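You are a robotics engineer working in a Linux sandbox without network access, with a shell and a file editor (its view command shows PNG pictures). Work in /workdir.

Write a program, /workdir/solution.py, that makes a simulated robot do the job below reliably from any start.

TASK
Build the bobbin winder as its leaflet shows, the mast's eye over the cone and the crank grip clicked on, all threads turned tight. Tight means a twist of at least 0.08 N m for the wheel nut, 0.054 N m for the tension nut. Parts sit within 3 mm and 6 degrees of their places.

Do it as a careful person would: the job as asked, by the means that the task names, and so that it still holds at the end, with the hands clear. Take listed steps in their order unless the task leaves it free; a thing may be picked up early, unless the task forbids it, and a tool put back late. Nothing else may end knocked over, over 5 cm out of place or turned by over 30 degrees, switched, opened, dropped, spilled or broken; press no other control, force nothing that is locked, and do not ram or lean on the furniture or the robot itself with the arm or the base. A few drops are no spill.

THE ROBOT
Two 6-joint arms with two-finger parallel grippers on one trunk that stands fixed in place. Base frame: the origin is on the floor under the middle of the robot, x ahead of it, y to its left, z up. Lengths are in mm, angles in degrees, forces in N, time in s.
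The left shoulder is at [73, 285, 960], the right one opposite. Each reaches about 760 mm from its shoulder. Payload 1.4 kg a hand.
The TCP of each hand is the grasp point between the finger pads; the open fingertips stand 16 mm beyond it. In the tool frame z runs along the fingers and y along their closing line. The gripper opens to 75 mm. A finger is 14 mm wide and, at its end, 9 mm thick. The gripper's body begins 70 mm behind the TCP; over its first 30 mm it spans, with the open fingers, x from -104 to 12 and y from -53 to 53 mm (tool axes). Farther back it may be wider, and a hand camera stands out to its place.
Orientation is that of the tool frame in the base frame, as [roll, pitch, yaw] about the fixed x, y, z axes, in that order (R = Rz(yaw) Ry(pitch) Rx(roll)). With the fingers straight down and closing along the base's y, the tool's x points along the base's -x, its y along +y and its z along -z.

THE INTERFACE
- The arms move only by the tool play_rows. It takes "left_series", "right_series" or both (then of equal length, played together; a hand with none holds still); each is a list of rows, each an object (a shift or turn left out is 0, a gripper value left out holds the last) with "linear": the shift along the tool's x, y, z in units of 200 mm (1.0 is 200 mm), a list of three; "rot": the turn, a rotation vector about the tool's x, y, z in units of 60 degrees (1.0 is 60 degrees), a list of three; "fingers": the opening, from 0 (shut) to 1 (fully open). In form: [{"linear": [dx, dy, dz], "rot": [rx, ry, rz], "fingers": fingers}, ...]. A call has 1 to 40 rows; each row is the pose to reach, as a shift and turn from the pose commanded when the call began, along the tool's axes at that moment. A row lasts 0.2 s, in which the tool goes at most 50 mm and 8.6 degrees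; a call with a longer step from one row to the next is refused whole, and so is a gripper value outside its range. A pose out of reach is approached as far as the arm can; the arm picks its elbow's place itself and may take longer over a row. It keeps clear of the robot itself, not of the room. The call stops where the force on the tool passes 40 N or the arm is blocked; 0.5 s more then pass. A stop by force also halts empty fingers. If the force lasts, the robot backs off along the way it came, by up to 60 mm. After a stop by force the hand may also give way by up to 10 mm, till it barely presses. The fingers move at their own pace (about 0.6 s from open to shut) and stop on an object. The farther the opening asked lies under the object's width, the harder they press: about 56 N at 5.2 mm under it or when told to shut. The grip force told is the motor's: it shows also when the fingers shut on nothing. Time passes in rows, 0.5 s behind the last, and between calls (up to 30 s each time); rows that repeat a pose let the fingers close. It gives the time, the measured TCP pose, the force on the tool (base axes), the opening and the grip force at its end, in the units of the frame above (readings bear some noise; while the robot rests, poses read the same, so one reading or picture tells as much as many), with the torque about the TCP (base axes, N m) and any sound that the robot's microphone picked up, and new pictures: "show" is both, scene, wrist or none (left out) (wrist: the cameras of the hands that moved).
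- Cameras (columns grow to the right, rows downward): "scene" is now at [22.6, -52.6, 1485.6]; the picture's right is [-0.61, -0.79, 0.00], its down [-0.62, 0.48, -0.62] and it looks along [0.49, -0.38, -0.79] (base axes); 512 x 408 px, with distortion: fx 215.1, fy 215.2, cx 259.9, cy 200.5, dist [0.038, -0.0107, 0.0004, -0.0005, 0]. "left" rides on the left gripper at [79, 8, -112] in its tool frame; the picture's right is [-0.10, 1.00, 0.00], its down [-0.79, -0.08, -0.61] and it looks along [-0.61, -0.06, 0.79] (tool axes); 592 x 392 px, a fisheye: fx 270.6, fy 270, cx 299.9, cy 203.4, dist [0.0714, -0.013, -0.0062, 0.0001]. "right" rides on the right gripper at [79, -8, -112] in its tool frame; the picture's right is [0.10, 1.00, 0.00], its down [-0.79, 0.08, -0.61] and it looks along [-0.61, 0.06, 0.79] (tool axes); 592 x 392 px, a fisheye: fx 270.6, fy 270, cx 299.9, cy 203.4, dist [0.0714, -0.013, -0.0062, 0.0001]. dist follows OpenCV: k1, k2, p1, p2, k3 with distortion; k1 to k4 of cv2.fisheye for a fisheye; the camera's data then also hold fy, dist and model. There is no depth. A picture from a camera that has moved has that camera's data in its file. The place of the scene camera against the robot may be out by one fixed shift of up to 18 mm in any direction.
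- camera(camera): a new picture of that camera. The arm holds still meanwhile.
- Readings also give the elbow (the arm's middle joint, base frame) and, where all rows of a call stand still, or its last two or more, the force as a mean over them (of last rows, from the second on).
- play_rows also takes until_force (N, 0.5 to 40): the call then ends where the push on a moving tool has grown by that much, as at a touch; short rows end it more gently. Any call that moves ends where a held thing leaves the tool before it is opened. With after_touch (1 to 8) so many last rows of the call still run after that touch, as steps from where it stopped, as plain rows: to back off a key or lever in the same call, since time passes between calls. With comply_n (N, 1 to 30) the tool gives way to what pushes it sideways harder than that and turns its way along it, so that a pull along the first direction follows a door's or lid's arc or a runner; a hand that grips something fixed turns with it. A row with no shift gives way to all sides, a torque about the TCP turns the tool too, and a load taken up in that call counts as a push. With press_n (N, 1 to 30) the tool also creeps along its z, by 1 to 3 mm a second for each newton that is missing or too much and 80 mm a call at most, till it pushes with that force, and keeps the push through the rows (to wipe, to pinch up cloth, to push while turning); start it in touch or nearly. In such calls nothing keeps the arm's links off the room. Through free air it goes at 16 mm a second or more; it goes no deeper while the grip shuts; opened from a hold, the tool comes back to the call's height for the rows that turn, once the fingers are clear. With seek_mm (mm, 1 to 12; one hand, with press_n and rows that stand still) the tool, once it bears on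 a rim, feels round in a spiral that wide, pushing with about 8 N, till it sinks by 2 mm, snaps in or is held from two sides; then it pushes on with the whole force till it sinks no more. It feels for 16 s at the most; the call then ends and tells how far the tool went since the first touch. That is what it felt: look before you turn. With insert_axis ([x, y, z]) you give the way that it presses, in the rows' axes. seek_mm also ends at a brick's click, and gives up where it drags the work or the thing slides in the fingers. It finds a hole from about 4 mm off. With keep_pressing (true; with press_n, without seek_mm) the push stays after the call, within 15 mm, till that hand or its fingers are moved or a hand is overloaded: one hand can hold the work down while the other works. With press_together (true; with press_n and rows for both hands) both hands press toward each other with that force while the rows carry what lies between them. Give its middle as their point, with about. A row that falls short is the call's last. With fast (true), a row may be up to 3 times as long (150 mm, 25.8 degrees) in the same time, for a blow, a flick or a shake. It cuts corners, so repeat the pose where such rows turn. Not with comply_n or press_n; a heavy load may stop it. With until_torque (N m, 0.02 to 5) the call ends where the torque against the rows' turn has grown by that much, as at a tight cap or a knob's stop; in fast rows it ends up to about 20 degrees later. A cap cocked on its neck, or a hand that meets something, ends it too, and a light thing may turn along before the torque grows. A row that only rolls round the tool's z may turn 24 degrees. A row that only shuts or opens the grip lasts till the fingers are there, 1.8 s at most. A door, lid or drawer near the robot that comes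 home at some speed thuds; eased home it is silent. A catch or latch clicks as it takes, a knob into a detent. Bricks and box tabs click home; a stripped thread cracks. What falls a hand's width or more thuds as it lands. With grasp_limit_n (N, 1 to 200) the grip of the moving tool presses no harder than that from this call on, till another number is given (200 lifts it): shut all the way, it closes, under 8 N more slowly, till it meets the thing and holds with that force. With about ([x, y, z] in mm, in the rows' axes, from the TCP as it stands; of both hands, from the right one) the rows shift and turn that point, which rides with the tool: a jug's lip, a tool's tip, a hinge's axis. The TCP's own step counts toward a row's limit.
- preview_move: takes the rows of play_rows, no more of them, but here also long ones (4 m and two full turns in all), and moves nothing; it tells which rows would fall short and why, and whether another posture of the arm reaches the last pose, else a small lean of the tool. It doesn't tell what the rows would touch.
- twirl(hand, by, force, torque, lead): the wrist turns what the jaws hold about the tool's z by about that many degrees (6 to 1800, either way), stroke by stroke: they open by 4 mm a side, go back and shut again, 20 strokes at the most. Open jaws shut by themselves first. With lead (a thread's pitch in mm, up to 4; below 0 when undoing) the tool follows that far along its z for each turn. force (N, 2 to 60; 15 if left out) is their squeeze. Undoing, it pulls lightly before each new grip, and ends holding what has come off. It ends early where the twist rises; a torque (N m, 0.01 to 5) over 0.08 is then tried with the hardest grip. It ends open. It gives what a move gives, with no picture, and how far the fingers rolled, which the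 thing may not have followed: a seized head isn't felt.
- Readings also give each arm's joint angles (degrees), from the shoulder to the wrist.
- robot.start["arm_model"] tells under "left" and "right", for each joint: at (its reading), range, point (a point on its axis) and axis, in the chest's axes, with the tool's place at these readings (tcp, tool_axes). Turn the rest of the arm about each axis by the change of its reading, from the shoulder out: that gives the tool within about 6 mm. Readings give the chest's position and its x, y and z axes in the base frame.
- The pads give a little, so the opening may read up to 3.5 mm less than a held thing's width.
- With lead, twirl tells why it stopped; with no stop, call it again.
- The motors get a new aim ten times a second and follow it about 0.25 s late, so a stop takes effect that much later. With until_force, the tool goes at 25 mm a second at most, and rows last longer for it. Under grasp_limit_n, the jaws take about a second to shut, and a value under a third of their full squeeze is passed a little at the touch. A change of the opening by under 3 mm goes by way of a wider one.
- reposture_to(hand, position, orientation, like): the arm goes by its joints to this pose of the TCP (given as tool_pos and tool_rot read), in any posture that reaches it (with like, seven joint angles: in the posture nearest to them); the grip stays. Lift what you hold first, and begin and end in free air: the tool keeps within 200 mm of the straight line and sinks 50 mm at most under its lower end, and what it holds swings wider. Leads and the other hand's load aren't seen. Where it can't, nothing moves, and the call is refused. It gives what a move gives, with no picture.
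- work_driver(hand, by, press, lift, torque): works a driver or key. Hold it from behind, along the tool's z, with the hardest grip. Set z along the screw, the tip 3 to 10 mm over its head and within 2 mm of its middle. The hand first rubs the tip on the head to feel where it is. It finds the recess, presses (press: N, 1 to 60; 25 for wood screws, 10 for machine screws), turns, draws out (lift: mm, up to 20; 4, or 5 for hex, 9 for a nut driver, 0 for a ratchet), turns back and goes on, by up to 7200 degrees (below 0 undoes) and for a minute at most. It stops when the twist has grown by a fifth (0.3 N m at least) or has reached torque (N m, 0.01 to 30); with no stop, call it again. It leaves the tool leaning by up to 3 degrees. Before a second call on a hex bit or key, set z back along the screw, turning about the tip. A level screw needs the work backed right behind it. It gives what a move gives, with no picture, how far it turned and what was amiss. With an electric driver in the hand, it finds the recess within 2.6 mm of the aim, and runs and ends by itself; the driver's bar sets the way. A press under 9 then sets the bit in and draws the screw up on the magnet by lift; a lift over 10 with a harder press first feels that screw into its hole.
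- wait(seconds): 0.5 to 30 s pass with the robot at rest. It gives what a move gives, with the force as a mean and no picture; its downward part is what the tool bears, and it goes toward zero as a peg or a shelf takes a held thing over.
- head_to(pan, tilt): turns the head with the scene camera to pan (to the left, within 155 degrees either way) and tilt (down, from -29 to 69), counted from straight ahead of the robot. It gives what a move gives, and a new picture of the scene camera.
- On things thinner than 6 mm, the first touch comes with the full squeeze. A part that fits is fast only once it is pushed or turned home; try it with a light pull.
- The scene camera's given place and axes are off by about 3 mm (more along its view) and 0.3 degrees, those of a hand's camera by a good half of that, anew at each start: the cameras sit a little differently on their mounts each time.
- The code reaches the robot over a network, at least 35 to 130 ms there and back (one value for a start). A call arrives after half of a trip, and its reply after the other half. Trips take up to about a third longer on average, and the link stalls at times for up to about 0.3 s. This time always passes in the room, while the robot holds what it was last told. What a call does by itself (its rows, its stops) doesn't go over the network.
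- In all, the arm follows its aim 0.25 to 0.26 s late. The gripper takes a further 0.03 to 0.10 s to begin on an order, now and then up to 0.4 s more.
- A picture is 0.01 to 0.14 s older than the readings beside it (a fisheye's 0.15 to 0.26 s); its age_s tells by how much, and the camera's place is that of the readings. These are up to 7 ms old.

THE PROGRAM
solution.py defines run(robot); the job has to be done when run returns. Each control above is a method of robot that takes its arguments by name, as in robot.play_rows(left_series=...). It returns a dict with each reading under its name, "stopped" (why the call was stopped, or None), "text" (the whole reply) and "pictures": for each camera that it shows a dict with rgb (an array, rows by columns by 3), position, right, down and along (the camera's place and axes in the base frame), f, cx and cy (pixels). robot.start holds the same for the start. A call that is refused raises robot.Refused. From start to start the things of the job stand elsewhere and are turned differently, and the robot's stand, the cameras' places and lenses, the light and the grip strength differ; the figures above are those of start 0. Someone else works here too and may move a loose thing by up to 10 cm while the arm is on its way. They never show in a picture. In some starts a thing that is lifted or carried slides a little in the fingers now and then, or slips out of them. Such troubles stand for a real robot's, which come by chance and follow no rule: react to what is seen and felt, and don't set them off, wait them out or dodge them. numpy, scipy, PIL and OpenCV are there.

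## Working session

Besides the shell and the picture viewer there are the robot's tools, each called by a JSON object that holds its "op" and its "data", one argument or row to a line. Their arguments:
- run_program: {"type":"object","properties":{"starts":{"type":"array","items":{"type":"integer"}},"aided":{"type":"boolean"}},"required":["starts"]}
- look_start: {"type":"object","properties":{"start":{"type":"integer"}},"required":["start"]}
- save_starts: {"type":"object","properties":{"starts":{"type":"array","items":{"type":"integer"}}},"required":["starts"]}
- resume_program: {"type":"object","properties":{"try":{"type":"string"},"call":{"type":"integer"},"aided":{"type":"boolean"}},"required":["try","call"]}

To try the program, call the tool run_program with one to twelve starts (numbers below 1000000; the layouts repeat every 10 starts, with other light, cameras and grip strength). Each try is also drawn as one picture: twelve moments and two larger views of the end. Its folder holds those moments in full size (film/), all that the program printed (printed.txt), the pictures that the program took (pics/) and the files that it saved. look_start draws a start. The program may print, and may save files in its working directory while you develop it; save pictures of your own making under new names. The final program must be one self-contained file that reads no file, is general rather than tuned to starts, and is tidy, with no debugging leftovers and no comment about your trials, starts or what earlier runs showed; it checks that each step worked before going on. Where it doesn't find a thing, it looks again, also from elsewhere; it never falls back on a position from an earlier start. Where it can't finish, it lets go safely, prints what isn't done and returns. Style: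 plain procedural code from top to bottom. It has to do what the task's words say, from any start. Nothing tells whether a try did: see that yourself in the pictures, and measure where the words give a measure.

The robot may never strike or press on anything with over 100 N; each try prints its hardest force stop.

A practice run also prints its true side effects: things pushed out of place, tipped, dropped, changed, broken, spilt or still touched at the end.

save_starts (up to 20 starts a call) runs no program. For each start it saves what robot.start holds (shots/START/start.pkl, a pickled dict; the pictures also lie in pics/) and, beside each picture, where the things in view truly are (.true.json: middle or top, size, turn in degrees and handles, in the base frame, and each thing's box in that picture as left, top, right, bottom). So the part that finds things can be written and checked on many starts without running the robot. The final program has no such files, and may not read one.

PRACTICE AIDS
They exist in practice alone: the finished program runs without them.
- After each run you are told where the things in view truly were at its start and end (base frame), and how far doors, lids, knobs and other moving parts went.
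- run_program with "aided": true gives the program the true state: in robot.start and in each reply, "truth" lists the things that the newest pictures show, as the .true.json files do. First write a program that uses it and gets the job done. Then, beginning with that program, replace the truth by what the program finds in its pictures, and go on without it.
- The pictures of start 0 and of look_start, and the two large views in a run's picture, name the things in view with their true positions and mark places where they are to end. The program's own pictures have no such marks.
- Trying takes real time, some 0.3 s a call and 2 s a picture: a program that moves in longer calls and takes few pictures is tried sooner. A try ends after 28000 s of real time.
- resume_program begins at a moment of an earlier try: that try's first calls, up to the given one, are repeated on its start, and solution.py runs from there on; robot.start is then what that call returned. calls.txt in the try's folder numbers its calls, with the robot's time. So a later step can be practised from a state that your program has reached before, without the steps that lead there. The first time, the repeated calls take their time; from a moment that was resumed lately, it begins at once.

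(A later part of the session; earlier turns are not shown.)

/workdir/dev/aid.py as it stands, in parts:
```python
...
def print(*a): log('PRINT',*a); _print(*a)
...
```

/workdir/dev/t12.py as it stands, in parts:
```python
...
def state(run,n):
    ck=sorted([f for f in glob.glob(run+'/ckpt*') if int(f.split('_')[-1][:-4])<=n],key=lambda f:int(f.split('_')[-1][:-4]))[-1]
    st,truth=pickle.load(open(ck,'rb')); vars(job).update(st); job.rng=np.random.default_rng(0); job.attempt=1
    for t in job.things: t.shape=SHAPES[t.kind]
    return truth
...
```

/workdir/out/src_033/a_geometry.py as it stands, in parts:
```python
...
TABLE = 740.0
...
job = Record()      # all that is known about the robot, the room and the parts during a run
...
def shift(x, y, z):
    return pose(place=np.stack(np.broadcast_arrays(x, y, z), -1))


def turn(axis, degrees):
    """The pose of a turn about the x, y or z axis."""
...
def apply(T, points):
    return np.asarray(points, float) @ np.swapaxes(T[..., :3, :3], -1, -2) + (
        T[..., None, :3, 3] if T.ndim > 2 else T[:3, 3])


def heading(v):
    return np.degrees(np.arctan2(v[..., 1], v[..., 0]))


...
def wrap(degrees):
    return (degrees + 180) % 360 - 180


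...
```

```bash
cd /workdir; cat > /tmp/l.py <<'EOF'
__name__='x'
exec(open('/workdir/dev/t12.py').read())
for d in sorted(glob.glob('/workdir/runs/03[14]*')):
    tr=state(d,200); b=tr['winder base']; TB=shift(*b['centre'][:2],TABLE)@turn('z',b['yaw']); off=TB@inv(job.base.T); l=tr.get('leaflet')
    if l: c=apply(inv(off@job.leaflet@turn('y',20)),l['centre']); print(d[-12:],c.round(1),'yaw',round(wrap(l['yaw']+90-heading((off@job.leaflet)[:3,0])),1),l['size'],l['tilt'])
state('/workdir/runs/034_start136',300)
print(apply(inv(job.leaflet),[[667.0, 86.0, 746.0], [562.0, 201.0, 742.0], [527.0, 171.0, 790.0],[438.0, 299.0, 765.0], [538.0, 181.0, 781.0], [504.0, 159.0, 835.0],[707.0, 51.0, 742.0], [595.0, 159.0, 745.0],[514.0, 258.0, 757.0]]).round(0))
EOF
python /tmp/l.py
```

```text
031_start120 [ 35.9  -2.6 154.6] yaw -1.4 [420.0, 193.0, 265.0] 0
031_start121 [ 34.4  -4.1 154.1] yaw -2.4 [420.0, 193.0, 265.0] 0
031_start123 [ 42.2 -12.  156.9] yaw -0.4 [420.0, 193.0, 265.0] 0
031_start128 [ 36.1  -2.4 154.7] yaw -1.1 [420.0, 193.0, 265.0] 0
034_start130 [ 35.3   0.3 154.4] yaw -1.4 [420.0, 193.0, 265.0] 0
034_start132 [ 25.2   3.5 150.7] yaw -0.4 [420.0, 193.0, 265.0] 0
034_start134 [ 34.4  14.3 154. ] yaw 1.7 [420.0, 193.0, 265.0] 0
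[[ -13. -139.    6.]
 [  -6.   16.    2.]
 [ -52.   20.   50.]
 [ -25.  173.   25.]
 [ -37.   19.   41.]
 [ -77.   28.   95.]
 [ -10. -192.    2.]
 [ -13.  -37.    5.]
 [   0.   91.   17.]]
```

```bash
cd /workdir && ls src dev out | head -120 && wc -l src/* && cat dev/build.sh
```

```text
dev:
__pycache__
aid.py
aims.py
base0.py
bias.py
build.sh
cal1.py
cal2.py
cal3.py
cal4.py
calls.py
chain.py
closeups.py
common.py
conefit.py
conefit2.py
conefit3.py
cones.py
conetest.py
conetest2.py
conetest3.py
crop.py
crops.py
data.py
dimbase.py
dimfit.py
dims.py
dims2.py
dims3.py
dims4.py
drops.py
exp1.py
exp10.py
exp11.py
exp2.py
exp3.py
exp4.py
exp5.py
exp6.py
exp7.py
exp8.py
exp9.py
findtest.py
fing.py
fing2.py
fing3.py
fits.py
fric.py
fric2.py
fric3.py
heldmast.py
hist.py
hook.py
joints.py
jplot.py
kin.py
l2.sh
l5.py
lag.py
landerr.py
layouts.py
leaf.py
lg.sh
lib0.py
maps.py
mastins.py
mastpicks.py
mastroll.py
masts.py
mastset.py
masttest.py
mastyaw.py
mock.py
mont.py
moves.py
old_handle.py
parts0.py
picks.py
pickset.py
picktest.py
picktest2.py
picktest3.py
picktest4.py
pics.py
plantest.py
put.py
qs.py
reach.py
resid.py
resid2.py
rodtest.py
rodtest2.py
room0.py
seattest.py
seattest2.py
show5.py
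show5b.py
showfit.py
showparts.py
showtag.py
sides.py
slips.py
slips2.py
sub.py
t1.py
t10.py
t11.py
t12.py
t6.py
t7.py
t8.py
t9.py
t92.py
topview.py
tr.py
vis.py
w.py
x_bite.py
x_drag.py
    97 src/a_geometry.py
    81 src/b_kit.py
   440 src/c_arm.py
   338 src/d_see.py
   250 src/e_room.py
   338 src/f_find.py
   267 src/g_plan.py
   762 src/h_handle.py
  2573 total
#!/bin/sh
# usage: build.sh [experiment file]; "final" leaves the hook out
cd /workdir
if [ "$1" = final ]; then cat src/*.py > solution.py; else cat src/*.py dev/hook.py dev/aid.py $1 > solution.py; fi
python -m py_compile solution.py && wc -l solution.py
```

```bash
cd /workdir && cp -r src out/src_035 && cat src/a_geometry.py src/b_kit.py src/c_arm.py
```

```text
"""Builds the bobbin winder in the order of its leaflet.

The head camera finds the bench and the winder's base. The hand cameras find the parts by fitting
their outlines, and the same fits calibrate the soft arms. Lengths are in mm; poses are 4 x 4
matrices in the robot's base frame.
"""
from types import SimpleNamespace as Record

import cv2
import numpy as np
from numpy.linalg import inv, norm
from scipy.spatial.transform import Rotation

HANDS = ("left", "right")
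TABLE = 740.0
UP = np.array([0.0, 0.0, 1.0])

job = Record()      # all that is known about the robot, the room and the parts during a run


# ------------------------------------------------------------------ geometry

def unit(v):
    return v / np.maximum(norm(v, axis=-1, keepdims=True), 1e-9)


def pose(rotation=np.eye(3), place=(0, 0, 0)):
    rotation, place = np.asarray(rotation, float), np.asarray(place, float)
    T = np.zeros(np.broadcast_shapes(rotation.shape[:-2], place.shape[:-1]) + (4, 4))
    T[..., :3, :3], T[..., :3, 3], T[..., 3, 3] = rotation, place, 1
    return T


def shift(x, y, z):
    return pose(place=np.stack(np.broadcast_arrays(x, y, z), -1))


def turn(axis, degrees):
    """The pose of a turn about the x, y or z axis."""
    angle = np.radians(degrees)
    i, j = {"x": (1, 2), "y": (2, 0), "z": (0, 1)}[axis]
    T = np.tile(np.eye(4), np.shape(angle) + (1, 1))
    T[..., i, i] = T[..., j, j] = np.cos(angle)
    T[..., j, i], T[..., i, j] = np.sin(angle), -np.sin(angle)
    return T


def motion(step):
    """The pose of six numbers: a rotation vector in degrees and a shift."""
    step = np.asarray(step, float)
    return pose(Rotation.from_rotvec(step[..., :3], degrees=True).as_matrix(), step[..., 3:])


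def step_of(T):
    """The six numbers of a pose; the inverse of motion."""
    return np.concatenate([Rotation.from_matrix(T[..., :3, :3]).as_rotvec(degrees=True), T[..., :3, 3]], -1)


def apply(T, points):
    return np.asarray(points, float) @ np.swapaxes(T[..., :3, :3], -1, -2) + (
        T[..., None, :3, 3] if T.ndim > 2 else T[:3, 3])


def heading(v):
    return np.degrees(np.arctan2(v[..., 1], v[..., 0]))


def lean(T):
    """The angle between a pose's z axis and the vertical."""
    return np.degrees(np.arccos(np.clip(T[..., 2, 2], -1, 1)))


def wrap(degrees):
    return (degrees + 180) % 360 - 180


def aligned(a, b):
    """The shortest turn that takes direction a to direction b."""
    axis = np.cross(unit(a), unit(b))
    return motion(np.r_[unit(axis) * np.degrees(np.arctan2(norm(axis), unit(a) @ unit(b))), 0, 0, 0])


def solid(profile, bore=0.0, at=np.eye(4), half=(0, 0), shows=True):
    """A turned body from (radius, height) pairs; with half, a slab with corners of that radius."""
    profile = np.array(profile, float)
    return Record(r=profile[:, 0], z=profile[:, 1], bore=bore, T=at, half=np.array(half, float), shows=shows)


def box(low, high):
    middle, half = np.add(low, high) / 2, np.subtract(high, low) / 2
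    return solid([(0.1, low[2]), (0.1, high[2])], at=shift(middle[0], middle[1], 0), half=half[:2])


def bar(start, end, radius):
    along = np.subtract(end, start, dtype=float)
    return solid([(radius, 0), (radius, norm(along))], at=shift(*start) @ aligned(UP, along))


# ------------------------------------------------------------------ the kit

# Places on the winder's base, in its own frame.
PLATE = 20.0
AXLE, PIN, POST, HOLE, SOCKET = (52.0, 0.0), (108.2, 0.0), (-25.0, -25.0), (-95.0, -5.0), (-40.0, 33.0)
AXLE_TOP, PIN_TOP, POST_TOP, COLLAR_TOP, SOCKET_TOP = 57.0, 33.0, 64.2, 31.8, 30.0
CRANK, CRANK_TOP = (32.0, 0.0), 23.1       # the crank pin, on the wheel
MAST_FOOT, MAST_TOP, MAST_EYE = 44.0, 155.5, np.subtract(HOLE, SOCKET)
STAND = 13.0        # the height of the board's stands


def ring(radius, height, bore):
    return [solid([(radius, 0.7), (radius, height)], bore)]


SHAPES = {
    "base": [solid([(12.4, 2.4), (12.4, PLATE)], half=(117.6, 37.6)),
             solid([(4.65, PLATE - 0.02), (4.65, PLATE + 0.02)], 4.6, shift(*HOLE, 0)),
             solid([(8, PLATE), (8, COLLAR_TOP), (2.8, COLLAR_TOP), (2.8, POST_TOP - 0.6), (2.2, POST_TOP)], at=shift(*POST, 0)),
             solid([(4, PLATE), (4, 51), (3, 51), (3, AXLE_TOP - 0.6), (2.4, AXLE_TOP)], at=shift(*AXLE, 0)),
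             solid([(2.9, PLATE), (2.9, PIN_TOP)], at=shift(*PIN, 0)),
             solid([(2, PLATE), (2, SOCKET_TOP)], at=shift(*SOCKET, 0), half=(6.7, 6.7)),
             solid([(0.2, SOCKET_TOP - 0.02), (0.2, SOCKET_TOP + 0.02)], 0.1, shift(*SOCKET, 0), half=(4.4, 4.4))],
    "board": [solid([(0.1, 0.5), (0.1, 6)], half=(90, 25))] + [box((x - 6, -6, 6), (x + 6, 6, STAND)) for x in (-60, 0, 60)],
    "block": [solid([(0.1, 0.5), (0.1, 22)], half=(46, 22))],
    "washer": ring(10.7, 5, 4.5),
    "wheel": [solid([(41.7, 1), (41.7, 9.9), (12.9, 9.9), (12.9, 26)], 4.2),
              solid([(2.45, 9.9), (2.45, CRANK_TOP)], at=shift(*CRANK, 0))],
    "wheel nut": ring(10.9, 11, 3.3),
    "crank grip": [solid([(5.9, 0.4), (5.9, 12), (8.3, 21.9), (8.4, 29.8), (4.9, 34)])],
    "spindle": [solid([(12.5, 0), (12.5, 2.5), (8.9, 2.5), (8.9, 22.4), (2.7, 22.4), (2.7, 37)])],
    "tyre": ring(13.5, 9, 9.5),
    "bobbin": [solid([(10.1, 0.7), (10.1, 1.4), (4.5, 1.4), (4.5, 11.3), (10.1, 11.3), (10.1, 12)], 3.1)],
    "disc": [solid([(6, 0), (13.2, 2.8), (13.2, 3.7), (6, 5)], 3.1)],
    "spring": ring(5.4, 16, 4.0),
    "tension nut": ring(8.7, 10, 3.5),
    "rod": [solid([(4.4, 0), (4.4, 13), (3, 13), (3, 85)])],
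    "seat": [solid([(22.9, 0.6), (22.9, 3.1), (11.3, 3.1), (9.5, 28)], 3.2)],
    "cone": [solid([(20.1, 0), (18.3, 5.5), (17.45, 30), (15.2, 60), (13.5, 83.7), (12.35, 86.2), (12.35, 95)], 8.2)],
    "mast": [box((-4, -4, 0), (4, 4, MAST_FOOT)), bar((0, 0, MAST_FOOT), (0, 0, MAST_TOP), 2),
             bar((0, 0, MAST_TOP), (*0.9 * MAST_EYE, MAST_TOP), 2), solid([(7, -1.6), (7, 1.6)], 3.8, shift(*MAST_EYE, MAST_TOP))],
}

# The cone's orange thread, and the white collar that hides some of it.
WINDING = [solid([(18.2, 5.85), (17.35, 30), (15, 60), (13.3, 83.7), (12.25, 86.2)]), solid([(12.25, 86), (12.25, 95)], shows=False)]

# Colours, as logarithms: how much lighter (0 for any lightness), redder and yellower than the table.
WOOD, BRASS, STEEL, BLACK = (0, 0.29, 0.37), (0, 0.25, 0.84), (0.25, 0, 0), (-0.65, 0, 0)
LOOKS = {"board": WOOD, "block": WOOD, "washer": BRASS, "wheel": (0, 1.02, 0.07), "wheel nut": BLACK, "crank grip": WOOD,
         "spindle": STEEL, "tyre": BLACK, "bobbin": (0, -0.26, -0.12), "disc": (0.4, 0.02, 0.01), "spring": STEEL,
         "tension nut": BRASS, "rod": (0, 0.05, 0.03), "seat": (0.4, 0.01, 0.05), "cone": (0, 0.62, 0.81), "mast": (0, 0, 0)}


WEIGHTS = {"wheel": 0.6, "spindle": 0.5, "mast": 0.35, "rod": 0.2, "cone": 0.25}      # N; the other parts weigh little


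def placed(shape, T):
    return [Record(**{**vars(s), "T": T @ s.T}) for s in shape]


def step(kind, host, at, mouth, rest, top=None, twist=0.0):
    """A step of the leaflet: on its host, the part enters at the height mouth and comes to rest; top is the host's highest point there."""
    return Record(kind=kind, host=host, at=at, mouth=mouth, rest=rest, top=top or mouth, twist=twist)


STEPS = [step("washer", "base", AXLE, AXLE_TOP, PLATE),
         step("wheel", "base", AXLE, AXLE_TOP, 25.0),
         step("wheel nut", "base", AXLE, AXLE_TOP, 51.0, twist=0.08),
         step("crank grip", "wheel", CRANK, CRANK_TOP, 10.0),
         step("spindle", "base", PIN, PIN_TOP, PLATE),
         step("tyre", "spindle", (0, 0), 22.4, 4.0, top=37.0),
         step("bobbin", "spindle", (0, 0), 37.0, 22.4),
         step("disc", "base", POST, POST_TOP, 32.0),
         step("disc", "base", POST, POST_TOP, 37.0),
         step("spring", "base", POST, POST_TOP, 42.0),
         step("tension nut", "base", POST, POST_TOP, 58.0, twist=0.054),
         step("rod", "base", HOLE, PLATE, 6.0),
         step("seat", "rod", (0, 0), 85.0, 14.0),
         step("cone", "rod", (0, 0), 85.0, 18.0),
         step("mast", "base", SOCKET, SOCKET_TOP, 6.0)]

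# ------------------------------------------------------------------ the arms

# Joints, in degrees: azimuth, shoulder, elbow, wrist pitch, wrist yaw and roll.
JOINT_LOW = np.array([-120, -80, 28, -84, -83, -113.0])
JOINT_HIGH = np.array([120, 110, 160, 84, 83, 113.0])
UPPER_ARM, FOREARM, FOREARM_CRANK, WRIST = 264.0, 252.24, 13.76, 74.0
FLANGE_TO_TCP = shift(-44, 0, -166.3) @ turn("y", 180)
SAG = np.array([0, 0.25, -0.14, 0.3, 1.1, 0])       # degrees per 100 mm of the hand's lever

# An arm's faults: offsets of its six joints, the turn and shift of its camera, the lean of its foot.
USUAL_FAULT = np.array([0, -1.7, 1.5, -1.4, 0, 0, 0, 0, 0, 0, 0, 0, 0, -0.5])
FAULT_SPREAD = np.array([0.9, 1.2, 0.9, 1.5, 1.8, 2.2, 0.25, 0.25, 0.25, 1.6, 1.6, 2.2, 0.8, 1.0])
AS_READ = np.zeros(14)


def other(hand):
    return HANDS[hand == "left"]


def shoulder(hand):
    return np.array([60.0, 300.0 if hand == "left" else -300.0, 960.0])


def root(hand, fault):
    fault = job.arms[hand].fault if fault is None else fault
    return shift(*shoulder(hand)) @ turn("x", fault[..., 12]) @ turn("y", fault[..., 13])


def links(hand, q, fault=None):
    """The frames of the six joints and, last, of the tool."""
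    q = np.moveaxis(np.asarray(q, float), -1, 0)
    frames = [root(hand, fault) @ turn("z", q[0])]
    for offset, axis, angle in (((20, 0, 0), "y", q[1]), ((0, 0, UPPER_ARM), "y", q[2] - 90),
                                ((245, 0, 60), "y", q[3] - 90), ((0, 0, -WRIST), "x", q[4]), ((0, 0, 0), "z", q[5])):
        frames.append(frames[-1] @ shift(*offset) @ turn(axis, angle))
    return frames + [frames[-1] @ FLANGE_TO_TCP]


def tool_at(hand, q, fault=None):
    return links(hand, q, fault)[-1]


def joints_for(hand, T, fault=None):
    """The angles of the links that put the tool at T, or stretch toward it."""
    flange = inv(root(hand, fault)) @ T @ inv(FLANGE_TO_TCP)
    centre = flange[..., :3, 3]
    azimuth = heading(centre)
    M = turn("z", -azimuth) @ flange
    pitch = np.arctan2(M[..., 0, 2], M[..., 2, 2])
    out = np.hypot(centre[..., 0], centre[..., 1]) + WRIST * np.sin(pitch) - 20
    high = centre[..., 2] + WRIST * np.cos(pitch)
    bend = np.arccos(np.clip((out ** 2 + high ** 2 - UPPER_ARM ** 2 - FOREARM ** 2) / (2 * UPPER_ARM * FOREARM), -1, 1))
    upper = np.degrees(np.arctan2(out, high) - np.arctan2(FOREARM * np.sin(bend), UPPER_ARM + FOREARM * np.cos(bend)))
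    elbow = np.degrees(bend) + FOREARM_CRANK
    return np.stack([azimuth, upper, elbow, np.degrees(pitch) - upper - elbow + 180,
                     -np.degrees(np.arcsin(np.clip(M[..., 1, 2], -1, 1))), heading(M[..., 1, 1::-1])], -1)


def jacobian(hand, q, point):
    """How far a point of the tool moves for one degree of each joint (6 x 3)."""
    frames = links(hand, q)
    place = (frames[-1] @ np.r_[point, 1])[..., :3]
    return np.radians(np.stack([np.cross(F[..., :3, axis], place - F[..., :3, 3])
                                for F, axis in zip(frames, (2, 1, 1, 1, 0, 2))], -2))


def levers(hand, q):
    """The lever of the hand's weight about each joint, in units of 100 mm."""
    return -np.degrees(jacobian(hand, q, (-44, 0, -130))[..., 2]) / 100


def bend(hand, q, play=0.0, fault=None):
    """How far the links truly lie from the joint readings."""
    fault = job.arms[hand].fault if fault is None else fault
    return fault[..., :6] + SAG * levers(hand, q) + np.r_[play, 0, 0, 0, 0, 0]


def tool(hand):
    """Where the tool truly is."""
    arm = job.arms[hand]
    return tool_at(hand, arm.q + bend(hand, arm.q, arm.play))


def room_in_joints(hand, q):
    """Degrees from these true joints to the nearest limit; negative where the pose is out of reach. A stretched elbow gains little."""
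    q = q - job.arms[hand].fault[:6]
    return np.minimum((q - JOINT_LOW) * (1, 1, 0.4, 1, 1, 1), JOINT_HIGH - q).min(-1)


def within_reach(q):
    """The nearest joints inside their limits; the shoulder and the wrist make up for an elbow that can't stretch so far."""
    stretch = np.maximum(JOINT_LOW[2] + 0.5 - q[..., 2:3], 0)
    return np.clip(q + stretch * (0, -0.5, 1, -0.5, 0, 0), JOINT_LOW + 0.3, JOINT_HIGH - 0.3)


def pointing(yaw, tilt):
    """The tool's orientation with the fingers down, tilted forward toward the direction yaw."""
    return turn("z", yaw) @ turn("y", 180 - np.asarray(tilt))


# ------------------------------------------------------------------ keeping clear

# Balls that fill the hand: x, y, z and radius in the tool frame; a finger's y counts from its pad.
FINGER_BALLS = np.array([(x, r, z, r) for z, r, xs in (
    (11.5, 4.5, (2.5, -2.5)), (5, 4.5, (2.5, -2.5)), (-1, 4.5, (2.5, -6, -14, -22, -30.5)), (-10, 4.5, (2.5, -8, -19, -30)),
    (-21, 7.5, (0.5, -15, -31, -46.5)), (-43, 11, (-2, -25, -48, -72)), (-58, 13, (-3, -31, -60, -88))) for x in xs])
FINGER_STEPS = [(-34, 3), (-52, -15), (-80, -35), (-97, -48)]      # x and z of the corners that stand out behind a fingertip
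HAND_BALLS = np.array([(x, y, -86, 18) for x in (-89, -61, -33, -4) for y in (-38, -13, 13, 38)]
                      + [(-44, 0, -122, 48), (-44, 0, -166, 45), (25, 0, -130, 12), (55, 0, -126, 14), (87, 0, -120, 26)])


def part_balls(shape):
    balls = []
    for s in shape:
        z = np.linspace(s.z[0], s.z[-1], int((s.z[-1] - s.z[0]) / 8) + 2)
        r = np.interp(z, s.z, s.r) + s.half.max()
        for height, radius in zip(z, r):
            angles = np.radians(np.arange(0, 360, 30 if radius > 15 else 90 if radius > 6 else 360))
            ball = min(radius, 6)
            rim = (radius - ball) * np.column_stack([np.cos(angles), np.sin(angles), 0 * angles]) + height * UP
            balls.append(np.column_stack([apply(s.T, rim), np.full(len(rim), ball)]))
    return np.vstack(balls)


def hand_balls(width, load=None):
    """The balls of a hand at this opening, with a load (shape, pose in the hand) if given."""
    finger = FINGER_BALLS + [0, width / 2, 0, 0]
    balls = [finger, finger * [1, -1, 1, 1], HAND_BALLS]
    return np.vstack(balls + ([part_balls(placed(*load))] if load else []))


def arm_balls(hand, q, in_hand):
    """Middles (pose, ball, 3) and radii of the balls that fill an arm at these true joints."""
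    frames = links(hand, q)
    elbow, wrist = frames[2][..., None, :3, 3], frames[3][..., None, :3, 3]
    forearm = elbow + np.linspace(0, 1, 6)[:, None] * (wrist - elbow)
    motor = apply(frames[3], [(50, 0, -WRIST)])
    return (np.concatenate([apply(frames[-1], in_hand[:, :3]), forearm, motor], -2),
            np.r_[in_hand[:, 3], np.full(6, 55), 48])


def load_of(hand):
    part = job.arms[hand].holds
    return (part.shape, part.in_hand) if part else None


def slabs_of(solids):
    """Rounded slabs (inverse pose, half sides, corner radius, half height, padding) that fill these padded solids."""
    return [(inv(s.T @ shift(0, 0, (s.z[i] + s.z[i + 1]) / 2)), s.half, max(s.r[i:i + 2]), (s.z[i + 1] - s.z[i]) / 2, pad)
            for s, pad in solids for i in range(len(s.z) - 1) if s.z[i + 1] - s.z[i] > 0.5]


def ball_slabs(middles, radii):
    return [(shift(*-middle), np.zeros(2), 0, 0, radius) for middle, radius in zip(middles, radii)]


def obstacles(hand=None, skip=(), room=True, parked=False):
    """The slabs of the room, the things that aren't held or skipped and, given a hand, the other arm."""
    solids = job.room + job.unknown if room else []
    for thing in job.things:
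        if thing.T is not None and not any(thing is t for t in list(skip) + [arm.holds for arm in job.arms.values()]):
            solids += [(s, 0.0) for s in placed(thing.shape, thing.T)]
    slabs = slabs_of(solids)
    if hand:
        hand = other(hand)
        middles, radii = arm_balls(hand, joints_for(hand, parking(hand) if parked else tool(hand)), hand_balls(75, load_of(hand)))
        slabs += ball_slabs(middles, radii + np.where(radii > 15, 12, 3))
    return slabs


def clearance(middles, radii, slabs, enough=40.0):
    """For each pose and each slab, the least gap between the pose's balls and that slab, up to enough."""
    flat, count = middles.reshape(-1, 3), len(radii)
    gaps, radii = np.full((len(slabs), len(flat) // count), enough), np.resize(radii, len(flat))
    low, high = (flat - radii[:, None]).min(0) - enough, (flat + radii[:, None]).max(0) + enough
    for least, (back, half, corner, tall, pad) in zip(gaps, slabs):
        centre = -back[:3, 3] @ back[:3, :3]
        extent = abs(back[:3, :3].T) @ np.r_[half + corner, tall] + pad
        if np.any(centre - extent > high) or np.any(centre + extent < low):
            continue
        near = np.flatnonzero(abs(flat[:, 2] - centre[2]) < extent[2] + radii + enough)
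        local = abs(apply(back, flat[near]))
        side = local[:, :2] - half
        out = np.hypot(*np.maximum(side, 0).T) + np.minimum(np.maximum(*side.T), 0) - corner
        over = local[:, 2] - tall
        gap = np.hypot(np.maximum(out, 0), np.maximum(over, 0)) + np.minimum(np.maximum(out, over), 0)
        np.minimum.at(least, near // count, gap - pad - radii[near])
    return gaps.T.reshape(middles.shape[:-2] + (len(slabs),))


def gaps_at(hand, tools, width, slabs, load=None):
    """The arm's gaps to the slabs at each of these tool poses; -99 where it can't reach."""
    q = joints_for(hand, tools)
    reached = room_in_joints(hand, q) > 0
    gaps = np.full(reached.shape + (len(slabs),), -99.0)
    if reached.any():
        gaps[reached] = clearance(*arm_balls(hand, q[reached], hand_balls(width, load)), slabs)
    return gaps


def find_path(hand, goal, width):
    """True joints from here to goal, through as few free points as it takes, or None."""
    start, slabs = joints_for(hand, tool(hand)), obstacles(hand)
    balls = hand_balls(max(width, job.arms[hand].width), load_of(hand))
    ends, radii = arm_balls(hand, np.array([start, goal]), balls)
    end_gaps = clearance(ends, radii, slabs)

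    def free(a, b, margin):
        middles, _ = arm_balls(hand, np.linspace(a, b, int(abs(b - a).max() / 1.5) + 2), balls)
        away = norm(middles[:, None, 0] - ends[:, 0], axis=-1)[..., None]
        return np.all(clearance(middles, radii, slabs) > np.minimum((end_gaps + margin / 180 * away).min(1) - 2, margin))

    if free(start, goal, 22):
        return [start, goal]
    for count, margin, raised in ((1, 22, False), (2, 22, True), (2, 22, False), (2, 12, True), (2, 12, False), (3, 8, False)):
        share = np.sort(job.rng.uniform(0, 1, (150, count, 1)), 1)
        scatter = job.rng.uniform(0.3, 1.6, (150, 1, 1)) * job.rng.normal([0, -12, 3, 0, 0, 0], [7, 10, 12, 14, 7, 12], (150, count, 6))
        ways = start + share * (goal - start) + scatter
        if raised:
            ways = joints_for(hand, pose(place=job.rng.normal([-15, 0, 90], [35, 35, 40], (150, 2, 3))) @ tool_at(hand, [start, goal]))
        ways = np.clip(ways, JOINT_LOW + 5, JOINT_HIGH - 5)
        ways = ways[clearance(*arm_balls(hand, ways, balls), slabs).min((1, 2)) > margin]
        paths = sorted(([start, *way, goal] for way in ways), key=lambda p: norm(np.diff(p, axis=0), axis=1).sum())
        for path in paths[:40]:
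            if all(free(a, b, margin) for a, b in zip(path, path[1:])):
                return path
    return None


# ------------------------------------------------------------------ moving

FRICTION = np.array([0.23, 0.36, 0.28, 0.22, 0.22, 0.2])       # degrees by which a link trails its aim
DROOP = np.array([0, 0, -0.1, 0, 0, 0])
STIFFNESS = np.array([1.4, 1.4, 1.4, 0.175, 0.175, 0.175])      # N m per degree
BACKLASH = 0.11


class Trouble(Exception):
    """A step did not go as planned."""


def reading(reply, hand):
    return pose(Rotation.from_euler("xyz", reply[hand + "_tool_rot"], degrees=True).as_matrix(), reply[hand + "_tool_pos"])


def note_aim(hand, T):
    """Notes that the robot's commanded pose has become T."""
    arm = job.arms[hand]
    arm.aim, arm.goal, arm.led, arm.way = T, tool(hand), arm.q, np.zeros(6)


def note_readings(reply):
    for hand, arm in job.arms.items():
        q = joints_for(hand, reading(reply, hand), AS_READ)
        if arm.q is not None:
            arm.play = np.clip(arm.play - (q - arm.q)[0], -BACKLASH, BACKLASH)
        arm.q, arm.width = q, reply[hand + "_grip_width"]
        if arm.aim is None or reply.get("stopped"):
            note_aim(hand, reading(reply, hand))
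    job.heard += [line for line in reply["text"].splitlines() if line.startswith("heard")]
    job.reply = reply
    return reply


def call(control, **arguments):
    try:
        return note_readings(getattr(job.robot, control)(**arguments))
    except job.robot.Refused as refusal:
        raise Trouble(f"{control} was refused: {refusal}") from refusal


def take_over(hand):
    """Commands the pose that the arm has reached. Rows count from the commanded pose, and a stop leaves that only roughly known."""
    reply = job.reply
    try:
        call("reposture_to", hand=hand, position=reply[hand + "_tool_pos"], orientation=reply[hand + "_tool_rot"],
             like=reply[hand + "_joint angles"])
    except Trouble:
        return
    note_aim(hand, reading(reply, hand))


def play(hand, aims, width=None, **options):
    """Plays one row for each set of joint aims; steps that are too long for a row are split."""
    arm, poses = job.arms[hand], []
    for T in tool_at(hand, within_reach(np.array(aims)), AS_READ):
        last = poses[-1] if poses else arm.aim
        step = step_of(inv(last) @ T)
        count = int(max(norm(step[:3]) / 8, norm(step[3:]) / 46)) + 1
        poses += [last @ motion(step * (i + 1) / count) for i in range(count)]
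    for first in range(0, len(poses), 40):
        steps = step_of(inv(arm.aim) @ np.array(poses[first:first + 40]))
        rows = [{"linear": (s[3:] / 200).tolist(), "rot": (s[:3] / 60).tolist()} for s in steps]
        if width is not None:
            for row in rows:
                row["fingers"] = float(np.clip(width / 75, 0, 1))
        arm.aim = poses[first:first + 40][-1]
        reply = call("play_rows", **{hand + "_series": rows}, **options)
        if "out of reach" in reply["text"] and not reply["stopped"]:
            note_aim(hand, reading(reply, hand))
            take_over(hand)
            reply = {**reply, "stopped": "a pose was out of reach"}
        if reply["stopped"]:
            break
    return reply


def yielding(hand, q, point, forces):
    """The degrees by which the joints give way to a force on a point of the tool."""
    return np.sum(np.degrees(jacobian(hand, q, point)) * forces[..., None, :], -1) / 1000 / STIFFNESS


def force_through(hand, true, width=None, **options):
    """Aims at these joints in turn, ahead of their friction, whatever the tool meets; it presses about 0.5 N per mm."""
    arm, aims = job.arms[hand], []
    carried = yielding(hand, true, arm.holds.in_hand[:3, 3], WEIGHTS.get(arm.holds.kind, 0.05) * UP) if arm.holds else 0 * true
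    for q, extra in zip(true - bend(hand, true - bend(hand, true)), carried):
        arm.way, arm.led = np.clip(arm.way + (q - arm.led) / 0.06, -1, 1), q
        aims.append(q + extra + DROOP + FRICTION * arm.way)
    arm.goal = tool_at(hand, true[-1])
    return play(hand, [*aims, aims[-1]], width, **options)


def follow(hand, true, width=None):
    """Leads the links through these angles in free air."""
    arm = job.arms[hand]
    reply = force_through(hand, true, width)
    if reply["stopped"]:
        raise Trouble(f"the {hand} arm was stopped: {reply['stopped']}")
    if norm((tool(hand) - arm.goal)[:3, 3]) > 22:
        take_over(hand)
        raise Trouble(f"something holds the {hand} arm back")


def line(hand, start, end, step):
    """Joints along the straight way between two tool poses, about step mm apart."""
    turning, moving = step_of(inv(start) @ end)[:3], end[:3, 3] - start[:3, 3]
    count = int(max(norm(moving) / step, norm(turning) / (0.25 * step + 1))) + 1
    share = np.arange(1, count + 1)[:, None] / count
    true = joints_for(hand, pose(place=share * moving) @ start @ motion(share * np.r_[turning, 0, 0, 0]))
    if not np.all(room_in_joints(hand, true) > -2.5):
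        raise Trouble(f"the {hand} arm can't reach that far")
    return true


def slide(hand, T, step=12.0, width=None):
    follow(hand, line(hand, tool(hand), T, step), width)


def way_down(hand, T, rise):
    """Joints that come straight down to T from rise mm above it, after each has taken up its friction."""
    true = joints_for(hand, shift(0, 0, np.linspace(rise, 0, int(rise / 1.5) + 2)) @ T)
    swerve = np.maximum(0.4 - abs(true[2] - true[0]), 0) * np.sign(true[-1] - true[0] + 0.01)
    true[:2] -= [swerve, swerve / 2]
    return np.vstack([line(hand, tool(hand), shift(0, 0, rise - 1) @ T, 8), true[:1], true])


def arrive(hand, T, within=1.3):
    aim = T
    for _ in range(3):
        follow(hand, way_down(hand, aim, 6))
        miss = (T - tool(hand))[:3, 3]
        if norm(miss) < within:
            return
        aim = shift(*np.clip(0.8 * miss, -1.5, 1.5)) @ aim


def press(hand, T, step=2.5):
    return force_through(hand, line(hand, job.arms[hand].goal, T, step))


def loaded(hand, tools, point, forces):
    """Joints to aim at, so that a point of the tool pushes with these forces when the tool is at these poses."""
    q = joints_for(hand, tools)
    return q + yielding(hand, q, point, forces)


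def push_down(hand, point, newtons):
    return force_through(hand, loaded(hand, tool(hand), point, -newtons * np.minimum(np.linspace(0.15, 1.3, 9), 1)[:, None] * UP))


def land(hand, T, point, newtons):
    """Comes down on the pose T, in which this point of the tool should touch something, and presses straight down."""
    near = way_down(hand, shift(0, 0, 1.5) @ T, 4)
    force_through(hand, np.vstack([near, near[[-1, -1]], loaded(hand, T, point, -newtons * np.array([0.3, 0.6, 1, 1, 1])[:, None] * UP)]))


def relax(hand):
    """Stops pressing."""
    arm = job.arms[hand]
    arm.goal, arm.led, arm.way = tool(hand), arm.q, np.zeros(6)
    play(hand, [arm.q + DROOP] * 2)


def go(hand, T, width=None):
    """Takes the tool to T on a free way."""
    take_over(hand)
    goal = joints_for(hand, T)
    path = find_path(hand, goal, width or 0) if room_in_joints(hand, goal) > -1.5 else None
    if path is None:
        raise Trouble(f"no free way for the {hand} arm")
    rows = []
    for a, b in zip(path, path[1:]):
        tools = tool_at(hand, np.linspace(a, b, 9))
        steps = step_of(inv(tools[:-1]) @ tools[1:])
        count = int(max(norm(steps[:, :3], axis=1).sum() / 5.5, norm(steps[:, 3:], axis=1).sum() / 26)) + 2
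        share = np.arange(1, count + 1) / count
        rows.append(a + (share - 0.09 * np.sin(2 * np.pi * share))[:, None] * (b - a))
    follow(hand, np.vstack(rows), width)


def grip(hand, width, force=200.0):
    """Sets the opening; the arm holds still."""
    rows = [{"fingers": float(np.clip(width / 75, 0, 1))}] * 2
    return call("play_rows", **{hand + "_series": rows}, grasp_limit_n=float(force))


def has_hold(hand):
    return job.arms[hand].width > 0.7


def parking(hand):
    return shift(*shoulder(hand) + [170, 0, 50]) @ pointing(0, 12)


def is_parked(hand):
    return norm(tool(hand)[:3, 3] - parking(hand)[:3, 3]) < 25


def park(hand):
    if not is_parked(hand):
        go(hand, parking(hand))


def travel(hand, T, width=None):
    """Takes the tool to T, once the other hand is out of the way."""
    park(other(hand))
    go(hand, T, width)
```

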